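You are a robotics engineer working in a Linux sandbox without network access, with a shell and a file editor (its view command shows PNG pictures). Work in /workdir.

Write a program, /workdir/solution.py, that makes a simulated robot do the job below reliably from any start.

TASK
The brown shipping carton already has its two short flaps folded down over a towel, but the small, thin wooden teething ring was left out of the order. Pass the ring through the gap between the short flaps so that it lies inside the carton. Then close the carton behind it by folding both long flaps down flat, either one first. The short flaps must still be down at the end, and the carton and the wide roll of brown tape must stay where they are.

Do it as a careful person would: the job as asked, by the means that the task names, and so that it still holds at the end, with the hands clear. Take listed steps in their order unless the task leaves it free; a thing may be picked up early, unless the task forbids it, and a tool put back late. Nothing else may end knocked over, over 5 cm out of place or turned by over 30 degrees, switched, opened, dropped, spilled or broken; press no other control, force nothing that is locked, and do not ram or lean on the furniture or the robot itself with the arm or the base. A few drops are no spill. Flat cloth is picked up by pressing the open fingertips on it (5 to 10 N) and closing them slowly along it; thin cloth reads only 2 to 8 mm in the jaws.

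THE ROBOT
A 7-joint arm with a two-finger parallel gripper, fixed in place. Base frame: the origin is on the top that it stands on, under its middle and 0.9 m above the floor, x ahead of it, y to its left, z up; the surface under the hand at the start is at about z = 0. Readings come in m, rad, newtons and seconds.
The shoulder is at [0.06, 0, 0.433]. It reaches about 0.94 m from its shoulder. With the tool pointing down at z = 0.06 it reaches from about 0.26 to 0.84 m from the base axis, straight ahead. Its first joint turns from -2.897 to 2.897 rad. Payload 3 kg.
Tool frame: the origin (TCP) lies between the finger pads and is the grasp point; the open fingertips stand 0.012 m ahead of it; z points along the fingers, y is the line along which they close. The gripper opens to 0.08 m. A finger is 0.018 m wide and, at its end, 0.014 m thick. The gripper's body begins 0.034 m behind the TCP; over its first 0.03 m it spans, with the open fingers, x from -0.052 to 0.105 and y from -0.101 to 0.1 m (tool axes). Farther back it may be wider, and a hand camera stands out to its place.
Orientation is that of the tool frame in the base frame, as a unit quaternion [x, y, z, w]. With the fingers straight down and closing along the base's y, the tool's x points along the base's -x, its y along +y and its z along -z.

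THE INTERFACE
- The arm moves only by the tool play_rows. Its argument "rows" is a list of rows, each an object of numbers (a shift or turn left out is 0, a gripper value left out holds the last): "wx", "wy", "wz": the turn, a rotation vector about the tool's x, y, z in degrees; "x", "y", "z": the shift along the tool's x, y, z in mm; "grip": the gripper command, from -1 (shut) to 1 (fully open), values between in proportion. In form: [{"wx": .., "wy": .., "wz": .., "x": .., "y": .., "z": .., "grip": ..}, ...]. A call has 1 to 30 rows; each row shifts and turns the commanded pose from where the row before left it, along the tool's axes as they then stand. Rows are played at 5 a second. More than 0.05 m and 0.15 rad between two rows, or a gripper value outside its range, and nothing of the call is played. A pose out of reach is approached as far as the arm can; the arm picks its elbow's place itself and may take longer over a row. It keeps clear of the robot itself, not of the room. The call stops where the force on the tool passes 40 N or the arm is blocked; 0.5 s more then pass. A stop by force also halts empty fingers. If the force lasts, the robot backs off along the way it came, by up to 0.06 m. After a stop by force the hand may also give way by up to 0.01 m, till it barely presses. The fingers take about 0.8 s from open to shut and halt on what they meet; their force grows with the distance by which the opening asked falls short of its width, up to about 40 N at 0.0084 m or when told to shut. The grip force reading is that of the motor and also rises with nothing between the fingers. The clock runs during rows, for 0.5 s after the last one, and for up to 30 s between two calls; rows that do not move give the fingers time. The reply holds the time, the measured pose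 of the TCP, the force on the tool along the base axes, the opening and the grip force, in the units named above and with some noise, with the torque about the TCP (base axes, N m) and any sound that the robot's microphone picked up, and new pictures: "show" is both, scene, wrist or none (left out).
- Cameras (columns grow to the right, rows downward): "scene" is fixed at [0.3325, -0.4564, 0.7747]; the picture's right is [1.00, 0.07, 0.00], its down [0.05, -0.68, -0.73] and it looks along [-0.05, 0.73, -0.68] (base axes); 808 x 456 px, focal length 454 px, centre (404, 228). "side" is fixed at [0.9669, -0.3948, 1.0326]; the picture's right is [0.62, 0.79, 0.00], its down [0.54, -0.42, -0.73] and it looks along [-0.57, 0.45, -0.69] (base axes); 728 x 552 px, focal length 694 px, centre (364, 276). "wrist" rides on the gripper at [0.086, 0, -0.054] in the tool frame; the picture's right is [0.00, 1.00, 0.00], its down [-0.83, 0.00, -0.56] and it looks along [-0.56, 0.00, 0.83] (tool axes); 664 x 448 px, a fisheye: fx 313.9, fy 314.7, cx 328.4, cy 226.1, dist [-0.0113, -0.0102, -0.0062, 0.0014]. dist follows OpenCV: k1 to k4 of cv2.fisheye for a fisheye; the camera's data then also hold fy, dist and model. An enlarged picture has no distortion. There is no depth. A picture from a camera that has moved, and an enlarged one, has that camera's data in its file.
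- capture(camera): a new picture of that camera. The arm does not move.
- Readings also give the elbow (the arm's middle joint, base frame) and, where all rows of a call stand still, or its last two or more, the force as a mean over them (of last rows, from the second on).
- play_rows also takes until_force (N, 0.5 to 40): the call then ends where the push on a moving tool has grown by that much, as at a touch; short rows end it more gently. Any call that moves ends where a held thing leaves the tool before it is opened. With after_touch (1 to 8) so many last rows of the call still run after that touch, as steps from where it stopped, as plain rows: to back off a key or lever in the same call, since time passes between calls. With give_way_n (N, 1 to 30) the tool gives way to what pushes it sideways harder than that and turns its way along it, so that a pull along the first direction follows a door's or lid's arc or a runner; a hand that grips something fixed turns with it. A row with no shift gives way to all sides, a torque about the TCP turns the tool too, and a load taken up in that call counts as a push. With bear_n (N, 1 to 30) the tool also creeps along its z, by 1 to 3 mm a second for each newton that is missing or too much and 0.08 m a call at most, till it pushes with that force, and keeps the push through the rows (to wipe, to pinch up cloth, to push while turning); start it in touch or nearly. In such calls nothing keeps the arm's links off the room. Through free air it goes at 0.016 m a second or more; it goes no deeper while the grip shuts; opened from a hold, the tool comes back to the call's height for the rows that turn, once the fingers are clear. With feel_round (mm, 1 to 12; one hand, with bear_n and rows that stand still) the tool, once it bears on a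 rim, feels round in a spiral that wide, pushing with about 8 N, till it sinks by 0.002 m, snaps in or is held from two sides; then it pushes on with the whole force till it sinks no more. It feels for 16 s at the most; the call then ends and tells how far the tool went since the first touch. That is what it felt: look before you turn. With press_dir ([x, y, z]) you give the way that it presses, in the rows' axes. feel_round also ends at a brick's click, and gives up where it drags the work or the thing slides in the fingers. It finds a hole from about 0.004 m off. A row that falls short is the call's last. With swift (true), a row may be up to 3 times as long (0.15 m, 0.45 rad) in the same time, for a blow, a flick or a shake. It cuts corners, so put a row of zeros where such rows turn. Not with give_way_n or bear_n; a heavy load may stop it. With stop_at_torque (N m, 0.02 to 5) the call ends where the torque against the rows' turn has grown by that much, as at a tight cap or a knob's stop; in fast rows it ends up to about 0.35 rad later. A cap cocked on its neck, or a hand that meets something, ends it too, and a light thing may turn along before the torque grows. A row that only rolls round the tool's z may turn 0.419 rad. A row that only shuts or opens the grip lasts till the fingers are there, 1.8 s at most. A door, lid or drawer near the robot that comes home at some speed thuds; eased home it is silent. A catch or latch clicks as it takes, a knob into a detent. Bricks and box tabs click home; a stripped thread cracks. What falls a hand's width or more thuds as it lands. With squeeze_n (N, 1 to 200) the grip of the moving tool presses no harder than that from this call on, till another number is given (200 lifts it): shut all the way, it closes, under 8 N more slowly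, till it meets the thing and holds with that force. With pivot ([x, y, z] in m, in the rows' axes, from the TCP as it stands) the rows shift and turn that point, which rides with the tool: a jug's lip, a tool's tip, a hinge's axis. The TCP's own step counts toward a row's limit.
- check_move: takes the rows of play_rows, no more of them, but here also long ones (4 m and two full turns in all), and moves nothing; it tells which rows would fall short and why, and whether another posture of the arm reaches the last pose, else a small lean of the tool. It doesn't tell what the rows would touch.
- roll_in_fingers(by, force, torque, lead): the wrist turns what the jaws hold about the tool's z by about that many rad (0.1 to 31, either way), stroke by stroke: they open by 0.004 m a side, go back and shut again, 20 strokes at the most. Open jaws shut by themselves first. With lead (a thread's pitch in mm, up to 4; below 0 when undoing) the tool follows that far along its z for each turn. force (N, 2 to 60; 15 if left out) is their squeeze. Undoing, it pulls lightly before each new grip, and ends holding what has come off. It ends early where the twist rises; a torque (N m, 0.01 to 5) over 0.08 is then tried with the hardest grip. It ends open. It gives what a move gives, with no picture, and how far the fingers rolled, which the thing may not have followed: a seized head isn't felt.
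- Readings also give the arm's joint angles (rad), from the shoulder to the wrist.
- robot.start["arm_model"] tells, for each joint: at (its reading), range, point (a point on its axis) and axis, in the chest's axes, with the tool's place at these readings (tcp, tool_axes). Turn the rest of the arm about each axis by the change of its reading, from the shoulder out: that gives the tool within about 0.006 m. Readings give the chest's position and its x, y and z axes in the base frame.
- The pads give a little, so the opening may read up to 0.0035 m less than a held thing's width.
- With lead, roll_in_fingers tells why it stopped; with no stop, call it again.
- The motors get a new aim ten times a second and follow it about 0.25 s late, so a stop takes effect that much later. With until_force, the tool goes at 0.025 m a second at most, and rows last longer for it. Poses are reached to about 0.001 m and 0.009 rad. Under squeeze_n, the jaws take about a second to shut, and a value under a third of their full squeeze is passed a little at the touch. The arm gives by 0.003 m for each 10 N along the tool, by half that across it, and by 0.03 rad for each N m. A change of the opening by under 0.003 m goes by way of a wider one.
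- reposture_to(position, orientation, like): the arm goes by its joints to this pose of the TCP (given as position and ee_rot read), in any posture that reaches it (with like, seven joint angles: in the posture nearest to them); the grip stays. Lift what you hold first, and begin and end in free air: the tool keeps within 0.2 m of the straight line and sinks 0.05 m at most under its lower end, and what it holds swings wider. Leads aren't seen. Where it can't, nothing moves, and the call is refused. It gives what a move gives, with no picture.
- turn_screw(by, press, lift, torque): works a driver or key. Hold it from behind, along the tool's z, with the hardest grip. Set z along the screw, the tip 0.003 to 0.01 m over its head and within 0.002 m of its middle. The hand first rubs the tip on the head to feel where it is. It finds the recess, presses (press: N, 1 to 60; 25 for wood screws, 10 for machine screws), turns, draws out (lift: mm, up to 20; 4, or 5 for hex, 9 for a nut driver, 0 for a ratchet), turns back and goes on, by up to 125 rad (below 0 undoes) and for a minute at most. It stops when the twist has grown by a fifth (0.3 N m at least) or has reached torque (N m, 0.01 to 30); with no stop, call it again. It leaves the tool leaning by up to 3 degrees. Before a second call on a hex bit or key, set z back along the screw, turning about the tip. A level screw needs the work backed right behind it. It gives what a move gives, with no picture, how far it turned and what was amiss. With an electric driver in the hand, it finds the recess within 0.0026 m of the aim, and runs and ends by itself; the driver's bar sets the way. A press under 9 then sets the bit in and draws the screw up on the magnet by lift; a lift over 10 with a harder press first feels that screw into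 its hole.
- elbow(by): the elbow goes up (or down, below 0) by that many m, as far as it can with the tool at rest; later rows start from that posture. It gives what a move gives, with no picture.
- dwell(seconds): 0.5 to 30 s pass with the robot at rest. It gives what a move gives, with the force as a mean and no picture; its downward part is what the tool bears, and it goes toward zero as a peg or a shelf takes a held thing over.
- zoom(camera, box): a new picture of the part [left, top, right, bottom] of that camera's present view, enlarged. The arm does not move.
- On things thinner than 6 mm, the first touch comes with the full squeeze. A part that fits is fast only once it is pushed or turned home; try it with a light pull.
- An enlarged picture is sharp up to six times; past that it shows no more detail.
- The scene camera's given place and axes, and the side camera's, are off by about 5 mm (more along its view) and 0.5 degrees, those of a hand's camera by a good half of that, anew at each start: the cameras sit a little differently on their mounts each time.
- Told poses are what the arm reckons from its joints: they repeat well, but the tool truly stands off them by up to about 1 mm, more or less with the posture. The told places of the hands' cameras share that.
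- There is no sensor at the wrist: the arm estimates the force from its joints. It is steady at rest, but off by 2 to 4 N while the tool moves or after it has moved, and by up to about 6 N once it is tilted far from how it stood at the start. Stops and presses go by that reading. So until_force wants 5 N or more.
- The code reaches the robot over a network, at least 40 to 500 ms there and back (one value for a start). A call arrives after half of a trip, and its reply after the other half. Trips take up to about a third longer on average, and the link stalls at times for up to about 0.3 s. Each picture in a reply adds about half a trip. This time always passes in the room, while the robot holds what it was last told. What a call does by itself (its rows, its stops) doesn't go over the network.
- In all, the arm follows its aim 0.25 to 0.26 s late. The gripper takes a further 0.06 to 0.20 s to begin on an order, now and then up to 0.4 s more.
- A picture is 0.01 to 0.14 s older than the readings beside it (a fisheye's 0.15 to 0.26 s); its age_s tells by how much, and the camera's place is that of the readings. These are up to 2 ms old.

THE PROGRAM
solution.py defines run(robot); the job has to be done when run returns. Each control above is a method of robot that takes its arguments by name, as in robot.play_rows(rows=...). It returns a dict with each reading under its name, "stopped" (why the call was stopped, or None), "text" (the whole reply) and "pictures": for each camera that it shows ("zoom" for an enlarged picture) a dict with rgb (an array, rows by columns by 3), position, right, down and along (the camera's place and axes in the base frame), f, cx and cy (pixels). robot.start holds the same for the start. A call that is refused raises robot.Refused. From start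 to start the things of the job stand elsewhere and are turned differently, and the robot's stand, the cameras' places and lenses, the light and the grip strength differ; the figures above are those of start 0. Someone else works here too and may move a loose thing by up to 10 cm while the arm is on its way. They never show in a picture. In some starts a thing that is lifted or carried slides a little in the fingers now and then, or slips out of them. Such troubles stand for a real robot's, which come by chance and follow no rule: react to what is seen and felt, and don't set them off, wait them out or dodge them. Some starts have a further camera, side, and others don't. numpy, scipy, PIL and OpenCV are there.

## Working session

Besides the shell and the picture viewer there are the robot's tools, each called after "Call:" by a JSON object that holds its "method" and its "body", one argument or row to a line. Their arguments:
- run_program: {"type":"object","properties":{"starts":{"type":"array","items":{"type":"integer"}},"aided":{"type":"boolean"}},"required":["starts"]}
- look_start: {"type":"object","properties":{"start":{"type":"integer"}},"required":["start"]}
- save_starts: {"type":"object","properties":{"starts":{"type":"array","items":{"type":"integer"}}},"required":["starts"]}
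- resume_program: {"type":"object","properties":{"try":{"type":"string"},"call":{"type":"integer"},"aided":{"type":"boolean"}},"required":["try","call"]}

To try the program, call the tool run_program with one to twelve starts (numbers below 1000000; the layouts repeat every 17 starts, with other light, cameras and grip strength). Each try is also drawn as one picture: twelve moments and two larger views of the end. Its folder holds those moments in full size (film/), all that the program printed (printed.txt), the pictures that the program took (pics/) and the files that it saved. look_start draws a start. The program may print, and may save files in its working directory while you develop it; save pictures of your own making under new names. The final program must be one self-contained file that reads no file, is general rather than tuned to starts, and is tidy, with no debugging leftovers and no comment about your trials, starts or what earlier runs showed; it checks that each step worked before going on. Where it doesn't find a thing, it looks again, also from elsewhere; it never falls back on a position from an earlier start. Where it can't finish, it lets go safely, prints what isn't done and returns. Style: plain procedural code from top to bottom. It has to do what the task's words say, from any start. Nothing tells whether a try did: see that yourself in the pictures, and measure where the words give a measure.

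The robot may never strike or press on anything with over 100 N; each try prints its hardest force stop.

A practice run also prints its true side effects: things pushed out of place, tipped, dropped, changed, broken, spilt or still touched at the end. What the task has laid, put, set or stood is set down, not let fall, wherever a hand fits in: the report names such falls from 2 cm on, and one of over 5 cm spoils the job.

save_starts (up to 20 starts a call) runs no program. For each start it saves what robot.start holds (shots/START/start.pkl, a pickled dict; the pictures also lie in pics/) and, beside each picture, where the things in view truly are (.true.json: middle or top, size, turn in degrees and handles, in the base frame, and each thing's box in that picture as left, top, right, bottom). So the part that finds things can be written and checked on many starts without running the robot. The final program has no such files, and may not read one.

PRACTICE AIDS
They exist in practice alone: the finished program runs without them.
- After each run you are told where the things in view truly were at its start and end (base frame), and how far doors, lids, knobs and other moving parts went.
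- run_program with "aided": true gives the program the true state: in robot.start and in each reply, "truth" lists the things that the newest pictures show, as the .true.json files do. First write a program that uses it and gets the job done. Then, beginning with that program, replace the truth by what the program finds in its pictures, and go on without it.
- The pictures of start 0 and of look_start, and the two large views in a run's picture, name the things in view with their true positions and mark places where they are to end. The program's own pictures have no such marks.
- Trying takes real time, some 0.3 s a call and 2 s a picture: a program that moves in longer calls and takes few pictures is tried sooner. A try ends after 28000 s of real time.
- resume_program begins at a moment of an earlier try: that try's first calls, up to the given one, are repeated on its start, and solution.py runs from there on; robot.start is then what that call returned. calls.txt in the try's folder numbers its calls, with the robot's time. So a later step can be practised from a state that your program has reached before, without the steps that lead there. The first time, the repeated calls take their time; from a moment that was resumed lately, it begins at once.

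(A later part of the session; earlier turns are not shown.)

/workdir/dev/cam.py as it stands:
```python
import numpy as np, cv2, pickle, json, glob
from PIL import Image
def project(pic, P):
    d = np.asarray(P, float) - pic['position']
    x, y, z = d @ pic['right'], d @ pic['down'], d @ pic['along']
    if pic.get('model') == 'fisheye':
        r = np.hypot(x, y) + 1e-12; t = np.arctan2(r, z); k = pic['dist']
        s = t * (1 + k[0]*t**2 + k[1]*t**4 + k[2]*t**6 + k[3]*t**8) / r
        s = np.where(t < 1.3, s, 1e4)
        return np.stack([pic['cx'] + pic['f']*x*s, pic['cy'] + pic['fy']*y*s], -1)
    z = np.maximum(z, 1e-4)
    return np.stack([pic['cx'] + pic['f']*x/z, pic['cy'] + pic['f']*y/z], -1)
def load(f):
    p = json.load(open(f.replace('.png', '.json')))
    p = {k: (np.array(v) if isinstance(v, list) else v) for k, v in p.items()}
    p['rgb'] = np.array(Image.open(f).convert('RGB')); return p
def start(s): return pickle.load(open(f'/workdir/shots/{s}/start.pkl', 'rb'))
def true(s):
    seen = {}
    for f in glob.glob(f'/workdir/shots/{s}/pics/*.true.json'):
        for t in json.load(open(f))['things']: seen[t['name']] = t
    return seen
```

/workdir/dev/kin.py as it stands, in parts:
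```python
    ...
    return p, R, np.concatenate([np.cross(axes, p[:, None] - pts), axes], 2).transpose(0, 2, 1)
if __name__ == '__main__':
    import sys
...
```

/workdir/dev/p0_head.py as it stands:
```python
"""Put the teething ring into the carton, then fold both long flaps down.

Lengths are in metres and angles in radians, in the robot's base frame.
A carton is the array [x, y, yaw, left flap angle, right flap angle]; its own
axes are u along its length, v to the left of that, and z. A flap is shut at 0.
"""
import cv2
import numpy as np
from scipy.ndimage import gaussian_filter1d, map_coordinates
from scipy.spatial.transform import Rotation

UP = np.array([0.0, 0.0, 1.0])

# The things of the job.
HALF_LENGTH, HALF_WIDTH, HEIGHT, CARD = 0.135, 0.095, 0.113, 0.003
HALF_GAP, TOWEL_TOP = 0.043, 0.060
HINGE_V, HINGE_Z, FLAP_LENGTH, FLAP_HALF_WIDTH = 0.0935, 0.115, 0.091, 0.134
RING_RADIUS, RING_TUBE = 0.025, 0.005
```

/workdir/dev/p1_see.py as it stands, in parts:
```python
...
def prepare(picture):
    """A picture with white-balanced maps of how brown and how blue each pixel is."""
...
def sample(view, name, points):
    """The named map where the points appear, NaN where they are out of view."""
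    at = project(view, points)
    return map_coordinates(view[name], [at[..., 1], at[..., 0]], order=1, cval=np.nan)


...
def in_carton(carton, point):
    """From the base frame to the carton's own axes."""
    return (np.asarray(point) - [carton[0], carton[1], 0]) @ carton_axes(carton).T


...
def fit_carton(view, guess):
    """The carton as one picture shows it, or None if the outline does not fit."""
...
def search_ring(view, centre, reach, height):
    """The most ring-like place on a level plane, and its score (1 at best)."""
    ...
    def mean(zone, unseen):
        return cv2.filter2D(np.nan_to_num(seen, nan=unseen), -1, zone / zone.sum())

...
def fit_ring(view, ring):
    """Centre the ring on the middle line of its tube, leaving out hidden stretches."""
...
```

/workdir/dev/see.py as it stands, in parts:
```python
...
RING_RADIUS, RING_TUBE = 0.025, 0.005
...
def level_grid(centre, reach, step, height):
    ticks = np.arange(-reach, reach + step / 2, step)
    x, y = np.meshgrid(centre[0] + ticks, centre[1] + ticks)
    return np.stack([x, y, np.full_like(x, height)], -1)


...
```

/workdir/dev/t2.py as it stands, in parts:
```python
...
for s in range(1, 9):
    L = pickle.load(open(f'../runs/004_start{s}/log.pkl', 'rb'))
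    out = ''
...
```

View /workdir/start0/pics/000_scene.png

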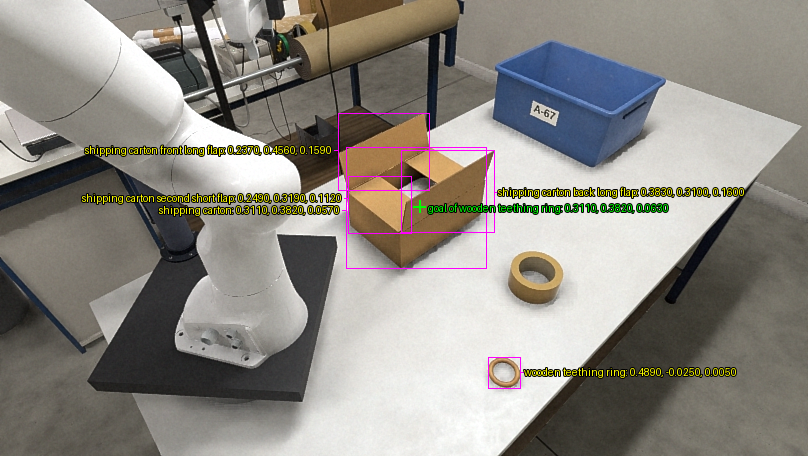

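```bash
cd /workdir/dev; cat t3.py; cat t1.py; python3 -c "
import pickle
st=pickle.load(open('../shots/0/start.pkl','rb'))
print({k:(type(v).__name__) for k,v in st.items()})
print(st['arm_model'])
print({k:(v if k!='rgb' else v.shape) for k,v in st['pictures']['wrist'].items()})
L=pickle.load(open('../runs/005_start9/log.pkl','rb'))
print([ (t, list(r.keys())) for t,r in L[:2]])
print(L[1][1]['truth'])
"; nproc
```

```text
import see
from see import *
import cam, pickle, time
from scipy.optimize import least_squares
np.set_printoptions(precision=2, suppress=True, linewidth=160)
starts = (9, 10, 11, 12, 13, 15); data = []
for s in starts:
    L = dict(pickle.load(open(f'../runs/005_start{s}/log.pkl', 'rb')))
    c = cam.true(s)['shipping carton']['centre']
    tr = np.array([*c[:2], np.pi/4, np.radians(104), np.radians(100)])
    print(s, 'before', L['reposture']['before'], 'got', np.array(L['reposture']['joint angles']), 'dwell', np.array(L['dwell']['joint angles']), 'after', np.array(L['after']['joint angles']))
    for tag in ('survey', 'v2', 'v3', 'v4', 'opposite'):
        data.append((starts.index(s), tag, prepare(L[tag]['pictures']['wrist']), tr))
names = ['HALF_LENGTH', 'HALF_WIDTH', 'HEIGHT', 'HALF_GAP', 'HINGE_V', 'HINGE_Z', 'FLAP_LENGTH', 'FLAP_HALF_WIDTH']
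d0 = np.array([getattr(see, n) for n in names])
def adj(v, e):
    B = np.array([v['right'], v['down'], v['along']]); B2 = Rotation.from_rotvec(e[3:]).as_matrix() @ B
    return dict(v, position=v['position'] + e[:3] @ B, right=B2[0], down=B2[1], along=B2[2], cx=v['cx'] + x_pix[0], cy=v['cy'] + x_pix[1])
def setd(x):
    for n, a in zip(names, d0 + x[:8]): setattr(see, n, a)
x_pix = [0, 0]
x = np.zeros(8 + 6*len(starts))
for reach in (0.008, 0.005, 0.004):
    setd(x); M = []
    for i, tag, v, tr in data:
        va = adj(v, x[8 + 6*i:14 + 6*i])
        use, out, miss, clear = match_edges(va, tr, reach)
        P = carton_edges(tr)[0][use]
        a = project(va, P + miss[:, None]*out); n = unit(project(va, P + (miss[:, None] + 1e-4)*out) - a)
        M.append((use, clear, a, n))
    def res(x):
        setd(x); r = []
        for (i, tag, v, tr), (use, clear, a, n) in zip(data, M):
            r.append((((project(adj(v, x[8 + 6*i:14 + 6*i]), carton_edges(tr)[0][use]) - a)*n).sum(1))[clear])
        return np.concatenate(r + [x[:8]*100])
    f = least_squares(res, x, loss='cauchy', f_scale=0.7, x_scale=1e-3, max_nfev=15); x = f.x
    print('med px', np.median(np.abs(f.fun)), len(f.fun))
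print(dict(zip(names, np.round(d0 + x[:8], 4))))
E = x[8:].reshape(-1, 6); print(np.column_stack([E[:, :3]*1000, np.degrees(E[:, 3:])]))
pickle.dump(E, open('E.pkl', 'wb'))
setd(x); ims = []
for i, tag, v, tr in data[5:10]:
    va = adj(v, E[i]); use, out, miss, clear = match_edges(va, tr, 0.004)
    im = v['rgb'].copy()
    for p, ok in zip(project(va, carton_edges(tr)[0][use]), clear): cv2.circle(im, tuple(np.round(p).astype(int)), 1, (0, 255, 0) if ok else (255, 0, 0), -1)
    ims.append(im)
ims.append(ims[0]*0)
cam.Image.fromarray(np.vstack([np.hstack(ims[:3]), np.hstack(ims[3:])])).save('/tmp/a.png')
from see import *
import cam, pickle, time
np.set_printoptions(precision=1, suppress=True, linewidth=160)
for s in range(17):
    st = cam.start(s); T = cam.true(s)
    c = np.array(T['shipping carton']['centre']); g = np.array(T['wooden teething ring']['centre'])
    V = {k: prepare(p) for k, p in st['pictures'].items()}
    out = f'{s:2d} '
    for names in (['scene'], ['side'], ['scene', 'wrist'], ['scene', 'side', 'wrist']):
        f = search_carton([V[n] for n in names])[0]
        out += f'| {np.linalg.norm(f[:2]-c[:2])*1000:4.0f} {np.degrees(f[2]):4.0f} '
    for n in V:
        r, sc = search_ring(V[n], np.zeros(2), 0.9, 0.005)
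        out += f'|| {n} {np.linalg.norm(r[:2]-g[:2])*1000:4.0f} {sc:.2f} '
    print(out)
{'stopped': 'NoneType', 'text': 'str', 'time_s': 'float', 'position': 'list', 'ee_rot': 'list', 'force': 'list', 'torque': 'list', 'opening': 'float', 'gripper_force': 'float', 'joint angles': 'list', 'elbow': 'list', 'chest position': 'list', 'chest axes': 'list', 'pictures': 'dict', 'arm_model': 'dict'}
{'at': [1.07774, -0.50999, 0.5695, 2.49181, 0.29688, 1.10444, 1.44758], 'range': [[-2.86234, 2.86234], [-1.72788, 1.72788], [-2.86234, 2.86234], [0.10472, 3.03687], [-2.86234, 2.86234], [-0.57596, 3.12414], [-3.64774, 2.07694]], 'point': [[0.06, 0.0, 0.0], [0.06, 0.0, 0.0], [-0.013, -0.1359, 0.2758], [-0.0235, -0.0614, 0.3097], [-0.0022, 0.3176, 0.209], [-0.0022, 0.3176, 0.209], [0.0084, 0.4054, 0.1023]], 'axis': [[0.0, 0.0, 1.0], [-0.8809, 0.4733, 0.0], [-0.2311, -0.43, 0.8728], [-0.9646, -0.0159, -0.2632], [0.1071, 0.8885, -0.4462], [-0.9929, 0.119, -0.0014], [0.0019, 0.0037, -1.0]], 'slides': [False, False, False, False, False, False, False], 'tcp': [0.0086, 0.4057, 0.0023], 'tool_axes': [[-1.0, -0.0039, -0.0019], [-0.0039, 1.0, 0.0037], [0.0019, 0.0037, -1.0]]}
{'position': array([-0.0787,  0.4046,  0.4897]), 'right': array([-0.0043,  1.    ,  0.0047]), 'down': array([0.8266, 0.0009, 0.5628]), 'along': array([ 0.5628,  0.0062, -0.8266]), 'f': 313.9, 'cx': 328.4, 'cy': 226.1, 'fy': 314.7, 'dist': array([-0.0113, -0.0102, -0.0062,  0.0014]), 'model': 'fisheye', 'age_s': 0.163, 'rgb': (448, 664, 3)}
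[('moving', ['stopped', 'time_s', 'position', 'ee_rot', 'force', 'torque', 'opening', 'gripper_force', 'joint angles', 'elbow', "joints allow a turn about the tool's z of", 'chest position', 'chest axes', 'truth', 'pictures']), ('survey', ['stopped', 'text', 'taken', 'truth', 'pictures', 'position', 'ee_rot', 'opening', 'joint angles'])]
[{'name': 'wooden teething ring', 'centre': [0.479, 0.011, 0.005], 'size': [0.063, 0.063, 0.014], 'yaw': -31.0, 'tilt': 0, 'foot_top_z': [-0.002, 0.012]}, {'name': 'shipping carton', 'centre': [0.352, 0.352, 0.057], 'size': [0.27, 0.19, 0.113], 'yaw': -135.0, 'tilt': 0, 'foot_top_z': [0.0, 0.113]}, {'name': 'shipping carton front long flap', 'centre': [0.278, 0.426, 0.159], 'handles': [[0.271, 0.433, 0.198]], 'moves': 'turns', 'axis': [-0.71, -0.71, 0.0], 'pivot': [0.286, 0.418, 0.115], 'now': 104.0, 'shut_open': [0.0, 165.0]}, {'name': 'shipping carton back long flap', 'centre': [0.424, 0.281, 0.16], 'handles': [[0.429, 0.276, 0.199]], 'moves': 'turns', 'axis': [0.71, 0.71, 0.0], 'pivot': [0.418, 0.286, 0.115], 'now': 100.0, 'shut_open': [0.0, 165.0]}, {'name': 'shipping carton second short flap', 'centre': [0.29, 0.29, 0.112], 'handles': [[0.318, 0.318, 0.112]], 'moves': 'turns', 'axis': [0.71, -0.71, 0.0], 'pivot': [0.258, 0.258, 0.112], 'now': -0.0, 'shut_open': [0.0, 165.0]}, {'name': 'shipping carton first short flap', 'centre': [0.415, 0.415, 0.112], 'handles': [[0.386, 0.387, 0.112]], 'moves': 'turns', 'axis': [-0.71, 0.71, 0.0], 'pivot': [0.446, 0.447, 0.112], 'now': -0.0, 'shut_open': [0.0, 165.0]}, {'name': 'folded hand towel', 'centre': [0.352, 0.352, 0.033], 'size': [0.238, 0.176, 0.055], 'yaw': -135.0, 'tilt': 0, 'foot_top_z': [0.005, 0.06]}, {'name': 'parcel tape roll', 'centre': [0.614, 0.161, 0.024], 'size': [0.108, 0.108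, 0.048], 'yaw': -135.0, 'tilt': 0, 'foot_top_z': [0.0, 0.048]}]
2
```

```bash
cd /workdir/dev
python3 - <<'E'
s=open('p0_head.py').read()
s=s.replace("0.135, 0.095, 0.113, 0.003","0.1345, 0.094, 0.113, 0.003").replace("0.043, 0.060","0.042, 0.060").replace("0.0935, 0.115, 0.091, 0.134","0.093, 0.1153, 0.092, 0.131")
open('p0_head.py','w').write(s)
E
cat p0_head.py p1_see.py > see.py
cat > t5.py <<'E'
from see import *
import cam, pickle
np.set_printoptions(precision=1, suppress=True, linewidth=160)
E = pickle.load(open('E.pkl', 'rb'))
def camera_offset(view, r):
    tcp, axes = np.array(r['position']), Rotation.from_quat(r['ee_rot']).as_matrix()
    shifts = np.arange(-0.009, 0.009, 0.0002)
    shift, side, across, along = np.meshgrid(shifts, (-1, 1), (-0.0015, -0.0008, 0.0008, 0.0015), np.linspace(-0.004, 0.007, 12), indexing='ij')
    y = shift + side * (r['opening'] / 2 + 0.0093 + across)
    light = np.log(sample(view, 'light', np.stack([np.full_like(y, 0.009), y, along], -1) @ axes.T + tcp) + 10)
    step = (light * np.sign(across)).mean((2, 3))
    score = step.min(1) + step.sum(1)
    return shifts[np.nanargmax(score)], np.nanmax(score), np.sort(score[np.abs(shifts - shifts[np.nanargmax(score)]) > 0.003])[-1]
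for i, s in enumerate((9, 10, 11, 12, 13, 15)):
    L = dict(pickle.load(open(f'../runs/005_start{s}/log.pkl', 'rb')))
    c = cam.true(s)['shipping carton']['centre']
    tr = np.array([*c[:2], np.pi/4, np.radians(104), np.radians(100)])
    print(s, E[i][:3]*1000)
    for tag in ('survey', 'v2', 'v3', 'v4', 'opposite', 'overview'):
        r = L[tag]; v = prepare(r['pictures']['wrist'])
        o, sc, sec = camera_offset(v, r)
        if tag == 'survey': off = o
        v['position'] = v['position'] - off * v['right']
        out = ''
        if tag != 'overview':
            f = fit_carton(v, tr + [0.01, -0.01, 0.05, 0, 0])
            out = 'None' if f is None else f"uv {in_carton(tr, [*f[:2], 0])[:2]*1000} ang {np.degrees(f[2:] - tr[2:])}"
        else:
            g = np.array(cam.true(s)['wooden teething ring']['centre'])
            p, sc2 = search_ring(v, g, 0.15, 0.005); p2 = fit_ring(v, p)
            out = f"{(p - g)*1000} {(p2 - g)*1000} {sc2:.2f}"
        print('   ', tag, f'{o*1000:.1f} {sc:.2f} {sec:.2f}', out)
for s in range(17):
    st = cam.start(s); print(s, np.array(camera_offset(prepare(st['pictures']['wrist']), st))*[1000, 10, 10], end=' ')
E
python3 t5.py
```

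```text
9 [ -0.7  19.6 -26.7]
    survey 0.0 1.32 0.16 uv [-1.5 -3.3] ang [-0.4  3.4 -0.4]
    v2 0.2 1.18 0.15 uv [-1.5 -0.8] ang [-0.4  0.7  0.1]
    v3 0.4 1.12 0.20 uv [-1.6 -0.5] ang [-0.4 -0.5  2. ]
    v4 0.6 1.53 0.14 uv [-0.8 -1.8] ang [ -0.3   0.5 -15. ]
    opposite -1.0 1.45 0.32 uv [-0.8  0.6] ang [-0.3  2.  -0.6]
    overview 0.6 1.47 0.00 [ 0. -2.  0.] [-0.5 -1.   0. ] 0.99
10 [ -0.8  18.3 -29.5]
    survey 0.4 1.11 0.68 uv [-0.1 -1.5] ang [-0.   0.4  0.2]
    v2 0.0 0.68 0.02 uv [-0.1  0.7] ang [-0.2 -0.5  0.7]
    v3 0.6 0.66 0.05 uv [-0.3  2.8] ang [-0.2 -2.   9.6]
    v4 1.2 1.52 0.09 uv [-0.2  2. ] ang [ -0.1  -0.8 -10. ]
    opposite 0.4 0.86 0.20 uv [-1.4 -3.9] ang [-0.   1.7 -0.3]
    overview 0.0 1.19 0.18 [0. 0. 0.] [ 0.9 -0.6  0. ] 0.95
11 [  4.5  21.4 -32. ]
    survey -3.2 1.27 0.09 uv [ 1.2 -0.4] ang [ 0.2 -2.4  0.9]
    v2 -3.2 1.30 0.09 uv [ 0.8 -0.2] ang [ 0.3 50.7  0.3]
    v3 -3.6 1.33 0.25 uv [  1.1 -14. ] ang [ 0.1 16.3 14.1]
    v4 -3.2 1.41 0.02 None
    opposite -2.6 1.26 0.22 uv [0.6 1.1] ang [0.3 1.7 1.4]
    overview -3.6 1.30 0.04 [2. 0. 0.] [ 1.7 -0.2  0. ] 0.96
12 [  2.4  19.3 -28.2]
    survey -3.2 1.51 0.10 uv [-0.1  0.2] ang [-0.   0.6  1.1]
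    v2 -3.2 1.45 0.01 uv [-0.3  1. ] ang [-0.  -0.5  1. ]
    v3 -3.4 1.45 0.10 uv [-0.   1.2] ang [-0.1 -0.8  3.6]
    v4 -4.0 1.60 0.17 uv [-0.5  0.5] ang [-0.1 -0.7 30. ]
    opposite -4.4 1.60 0.12 uv [-2.1 -3.1] ang [-0.   2.3 -0.6]
    overview -3.6 1.56 0.21 [2. 0. 0.] [0.9 0.8 0. ] 0.95
13 [ -0.6  20.1 -28.7]
    survey 0.8 1.55 0.07 uv [-0.5 -1.2] ang [-0.1  0.9  0.7]
    v2 0.8 1.54 0.10 uv [-0.4 -0.3] ang [-0.1 45.7  0.5]
    v3 0.8 1.55 0.13 uv [-0.4  0. ] ang [-0.1 -0.4  2.6]
    v4 0.6 1.62 0.14 uv [-0.3 -0.5] ang [ -0.1  -0.5 -30. ]
    opposite 2.0 1.63 0.07 uv [ 1.3 -0.9] ang [-0.1  2.1 -0.9]
    overview 0.4 1.63 0.03 [0. 0. 0.] [-0.2 -0.6  0. ] 0.99
15 [  2.6  19.9 -28.6]
    survey -3.8 1.44 0.12 uv [-0.4 -2.8] ang [0.  0.3 0.2]
    v2 -3.0 1.42 0.09 uv [-0.4 -1. ] ang [ 0.  -0.7  0.6]
    v3 -3.8 1.47 0.06 uv [-0.3 -0.9] ang [0.  0.2 2. ]
    v4 -3.0 1.55 -0.01 uv [-0.8  0.2] ang [ 0.1 -0.3 45. ]
    opposite -4.0 1.57 0.21 uv [-1.8 -1.7] ang [0.1 1.8 0.6]
    overview -3.8 1.56 0.17 [ 2. -2.  0.] [ 2.2 -1.4  0. ] 0.96
0 [1.  6.5 1.3] 1 [ 2.2 15.5  2.9] 2 [0.8 5.3 5.2] 3 [ 0.4 11.8  2.1] 4 [0.6 6.2 1.1] 5 [-1.  14.3  0.6] 6 [ 4.8 10.8  2.2] 7 [ 0.4 10.1  4.9] 8 [-1.8  7.4  1.9] 9 [1.8 5.5 5.5] 10 [2.2 6.7 3.6] 11 [-2.2 11.4  1.1] 12 [-4.4 15.7  2. ] 13 [ 2.4 15.9  0.3] 14 [-1.2  5.6  5.5] 15 [-4.4 13.7  2.1] 16 [-2.4 11.6  0.4] 
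```

```bash
cd /workdir/dev
cat > t6.py <<'E'
from see import *
import cam, pickle
np.set_printoptions(precision=2, suppress=True, linewidth=160)
for s in (9, 10, 11, 12):
    L = dict(pickle.load(open(f'../runs/005_start{s}/log.pkl', 'rb'))); L['start'] = cam.start(s)
    for tag in ('start', 'moving', 'survey', 'v2', 'v4', 'opposite'):
        r = L[tag]; v = r['pictures']['wrist']; R = Rotation.from_quat(r['ee_rot']).as_matrix()
        print(s, tag, (v['position'] - r['position']) @ R * 1000, v['right'] @ R * 1000, v['along'] @ R, r['opening'], r['ee_rot'] if tag == 'start' else '')
print(L['survey']['text'], L['survey']['taken']); print(L['reposture']['text'][:900]); print(L['moving']['time_s'], L['reposture']['time_s'])
for s in range(17):
    T = cam.true(s); c = T['shipping carton']; tr = np.array([*c['centre'][:2], np.pi/4])
    print(s, {k.split()[-1]: np.round(in_carton(tr, t['centre'])[:2], 2).tolist() for k, t in T.items() if 'carton' not in k and 'towel' not in k}, [ (k, t['size']) for k, t in T.items() if s == 0 and 'size' in t])
E
python3 t6.py
```

```text
9 start [ 87.41  -0.1  -54.33] [   1.2 1000.    -1.2] [-0.56  0.    0.83] 0.08 [0.0, 1.0, 0.0, -0.001]
9 moving [ 85.74   0.13 -54.41] [   1.62 1000.      0.14] [-0.56  0.    0.83] 0.08 
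9 survey [ 85.53   0.49 -53.91] [ -1.36 999.99   1.63] [-0.56 -0.    0.83] 0.08 
9 v2 [ 85.8    0.22 -54.72] [  2.41 999.99  -0.82] [-0.56  0.    0.83] 0.08 
9 v4 [ 85.78   0.66 -53.99] [   0.07 1000.     -0.79] [-0.56  0.    0.83] 0.0113 
9 opposite [ 86.3   -0.97 -54.26] [   1.7  1000.     -1.13] [-0.56  0.    0.83] 0.0113 
10 start [ 85.62  -0.64 -54.36] [   0.9 1000.    -0.4] [-0.56  0.    0.83] 0.0801 [0.002, 1.0, 0.0, -0.002]
10 moving [ 86.99  -0.33 -54.22] [   1.28 1000.06   -1.29] [-0.56  0.    0.83] 0.0801 
10 survey [ 87.91   0.16 -54.11] [  -0.92 1000.     -0.41] [-0.56 -0.    0.83] 0.0801 
10 v2 [ 87.15  -0.29 -54.59] [  -0.58 1000.01   -0.74] [-0.56  0.    0.83] 0.0801 
10 v4 [ 88.     0.89 -54.51] [ -0.36 999.99   0.11] [-0.56 -0.    0.83] 0.0115 
10 opposite [ 84.91  -0.11 -54.83] [  3.4  999.99   0.66] [-0.56  0.    0.83] 0.0115 
11 start [ 86.1   0.7 -54.5] [   0.7 1000.     0. ] [-0.56  0.    0.83] 0.0801 [0.0, 1.0, 0.0, 0.0]
11 moving [ 85.67  -0.25 -54.26] [  -0.3  1000.     -2.64] [-0.56  0.    0.83] 0.0801 
11 survey [ 85.53   0.03 -54.36] [ -4.25 999.98  -2.03] [-0.56 -0.    0.83] 0.0801 
11 v2 [ 86.07  -0.26 -54.67] [ -0.35 999.99   0.79] [-0.56 -0.    0.83] 0.0801 
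11 v4 [ 85.57  -0.27 -54.79] [  0.78 999.99   0.21] [-0.56  0.    0.83] 0.0112 
11 opposite [ 87.19   0.22 -54.4 ] [  3.96 999.98   1.4 ] [-0.56  0.    0.83] 0.0112 
12 start [ 86.3   -0.43 -54.6 ] [  -1.8 1000.     0.1] [-0.56 -0.    0.83] 0.08 [-0.001, 1.0, 0.0, 0.0]
12 moving [ 86.96   0.58 -54.25] [ -0.08 999.99   1.18] [-0.56 -0.    0.83] 0.08 
12 survey [ 86.96   0.87 -54.05] [ -1.92 999.99   1.18] [-0.56 -0.    0.83] 0.08 
12 v2 [ 87.36   0.65 -54.19] [  -0.38 1000.01    0.14] [-0.56 -0.    0.83] 0.08 
12 v4 [ 87.13  -0.03 -54.12] [ -0.5  999.99   0.43] [-0.56 -0.    0.83] 0.0111 
12 opposite [ 85.38  -0.79 -54.68] [  1.77 999.92  -1.11] [-0.56  0.    0.83] 0.0111 
taken 
time_s: 31.8
position: [0.6703, 0.1383, 0.3298]
ee_rot: [0.926, -0.378, 0.0, 0.001]
force: [0.4, -0.8, -3.0]
torque: [-0.07, 0.25, -0.02]
opening: 0.0361
gripper_force: 0.0
joint angles: [0.113, 0.34, 0.119, 1.883, -0.052, 0.923, -2.108]
elbow: [0.2401, 0.03, 0.7039]
chest position: [-0.0001, -0.0, 0.4328]
chest axes: [[1.0, 0.0, 0.0], [0.0, 1.0, 0.0], [0.0, 0.0, 1.0]]
4.5 31.8
0 {'ring': [-0.16, -0.41]} [('wooden teething ring', [0.063, 0.063, 0.014]), ('shipping carton', [0.27, 0.19, 0.113])]
1 {'ring': [-0.12, -0.19]} []
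2 {'ring': [-0.15, -0.17]} []
3 {'ring': [-0.14, -0.16]} []
4 {'ring': [-0.14, -0.16]} []
5 {'ring': [-0.17, -0.22]} []
6 {'ring': [-0.14, -0.41]} []
7 {'ring': [-0.11, -0.2]} []
8 {'ring': [-0.15, -0.37]} []
9 {'ring': [-0.15, -0.33], 'roll': [0.05, -0.32]} []
10 {'ring': [-0.14, -0.19]} []
11 {'ring': [-0.13, -0.2]} []
12 {'ring': [-0.11, -0.37]} []
13 {'ring': [-0.11, -0.35]} []
14 {'ring': [-0.14, -0.22]} []
15 {'ring': [-0.14, -0.41], 'roll': [0.05, -0.32]} []
16 {'ring': [-0.14, -0.39]} []
```

```bash
cd /workdir; ls runs/005_start9 runs/005_start9/pics | head -50; cat runs/005_start9/calls.txt | cut -c1-160 | head; cd dev; cat > t7.py <<'E'
from see import *
import cam, pickle, time
np.set_printoptions(precision=1, suppress=True, linewidth=160)
def edge_ring(view, centre, reach, height):
    step = 0.0015
    grid = level_grid(centre, reach + 0.04, step, height)
    twice, strength = 0, 0
    for name in ('light', 'warm'):
        rows, columns = np.gradient(sample(view, name, grid))
        slope = np.nan_to_num(columns + 1j * rows)
        twice, strength = twice + slope ** 2, strength + np.abs(slope) ** 2
    twice /= strength + 4
    patch = level_grid((0, 0), 0.036, step, 0)
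    radius, angle = np.hypot(patch[..., 0], patch[..., 1]), np.arctan2(patch[..., 1], patch[..., 0])
    zone = np.abs(np.abs(radius - RING_RADIUS) - RING_TUBE) < 0.002
    score = (cv2.filter2D(twice.real, -1, zone * np.cos(2 * angle)) + cv2.filter2D(twice.imag, -1, zone * np.sin(2 * angle))) / zone.sum()
    score[np.linalg.norm(grid[..., :2] - centre[:2], axis=-1) > reach] = -1
    best = np.unravel_index(score.argmax(), score.shape)
    far = np.linalg.norm(grid - grid[best], axis=-1) > 0.04
    return grid[best], score[best], score[far].max()
if __name__ == '__main__':
  for s in range(0, 17, 2):
    st = cam.start(s); g = np.array(cam.true(s)['wooden teething ring']['centre']); out = ''
    for n, p in st['pictures'].items():
        r, sc, sec = edge_ring(prepare(p), np.zeros(2), 0.9, 0.005)
        out += f'| {n} {np.linalg.norm(r[:2]-g[:2])*1000:4.0f} {sc:.2f} {sec:.2f} '
    print(s, out)
  for s in range(1, 9):
    out = ''
    for tag, r in pickle.load(open(f'../runs/004_start{s}/log.pkl', 'rb'))[:20]:
        if tag not in ('above', 'hover', 'low', 'check'): continue
        T = {t['name']: t for t in r['truth']}
        if 'wooden teething ring' not in T: continue
        g = np.array(T['wooden teething ring']['centre']); v = prepare(r['pictures']['wrist'])
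        p, sc, sec = edge_ring(v, g, 0.15, g[2]); p2, sc2 = search_ring(v, g, 0.15, g[2])
        out += f'| {tag} {np.linalg.norm(p[:2]-g[:2])*1000:.0f} {sc:.2f} {sec:.2f} ({np.linalg.norm(p2[:2]-g[:2])*1000:.0f} {sc2:.2f})'
    print(s, out[:250])
E
python3 t7.py
```

```text
runs/005_start9:
calls.txt
film
film.png
log.pkl
pics
printed.txt
solution.py

runs/005_start9/pics:
000_scene.json
000_scene.png
000_side.json
000_side.png
000_wrist.json
000_wrist.png
001_wrist.json
001_wrist.png
004_wrist.json
004_wrist.png
007_wrist.json
007_wrist.png
011_wrist.json
011_wrist.png
016_wrist.json
016_wrist.png
020_wrist.json
020_wrist.png
025_wrist.json
025_wrist.png
1 4.5 s play_rows
2 6.0 s dwell
3 6.3 s capture
4 7.7 s play_rows
5 9.1 s dwell
6 9.4 s capture
7 10.7 s play_rows
8 12.1 s dwell
9 12.4 s capture
10 14.6 s play_rows
0 | scene   15 0.97 0.51 | wrist    8 0.92 0.39 | side    2 0.96 0.54 
2 | scene   17 0.96 0.31 | wrist    4 0.88 0.47 | side   17 0.97 0.50 
4 | scene    7 0.97 0.46 | wrist    4 0.97 0.42 | side    1 0.61 0.35 
6 | scene    3 0.95 0.50 | wrist    5 0.97 0.45 | side    9 0.97 0.54 
8 | scene   13 0.95 0.35 | wrist    1 0.97 0.35 | side   11 0.96 0.40 
10 | scene   10 0.96 0.42 | wrist    2 0.98 0.36 | side    2 0.96 0.42 
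12 | scene    5 0.97 0.51 | wrist  303 0.51 0.35 | side    5 0.98 0.54 
14 | scene    2 0.96 0.35 | wrist    4 0.98 0.37 | side    7 0.95 0.35 
16 | scene    9 0.97 0.56 | wrist    5 0.83 0.46 | side    3 0.96 0.48 
1 | above 3 0.96 0.25 (2 0.97)| hover 1 0.91 0.43 (2 1.00)| low 1 0.75 0.43 (3 0.88)| check 4 0.83 0.44 (4 0.69)
2 | above 6 0.96 0.27 (6 0.99)| hover 4 0.90 0.37 (4 1.00)| low 3 0.64 0.44 (3 0.84)| check 3 0.81 0.37 (3 0.69)
3 | above 1 0.95 0.26 (2 0.98)| hover 2 0.91 0.40 (2 1.00)| low 1 0.64 0.47 (2 0.84)| check 3 0.82 0.37 (3 0.69)
4 | above 4 0.96 0.25 (4 1.00)| hover 1 0.93 0.22 (0 1.00)| low 1 0.62 0.32 (0 0.83)| check 3 0.84 0.38 (2 0.71)
5 | above 3 0.96 0.23 (3 0.98)| hover 2 0.92 0.27 (2 1.00)| low 1 0.79 0.39 (2 0.96)| check 1 0.78 0.23 (3 0.68)
6 | above 3 0.96 0.26 (3 0.99)| hover 4 0.84 0.39 (4 0.94)| low 3 0.64 0.41 (2 0.83)| check 4 0.86 0.40 (6 0.69)
7 | above 2 0.95 0.25 (2 0.99)| hover 5 0.88 0.41 (6 1.00)| low 4 0.80 0.42 (3 0.99)| above 3 0.96 0.24 (3 1.00)| hover 4 0.87 0.39 (6 0.99)| low 4 0.74 0.41 (4 0.93)
8 | above 10 0.97 0.18 (10 1.00)| hover 8 0.91 0.43 (8 1.00)| low 5 0.65 0.42 (8 0.86)| check 3 0.83 0.47 (4 0.69)
```

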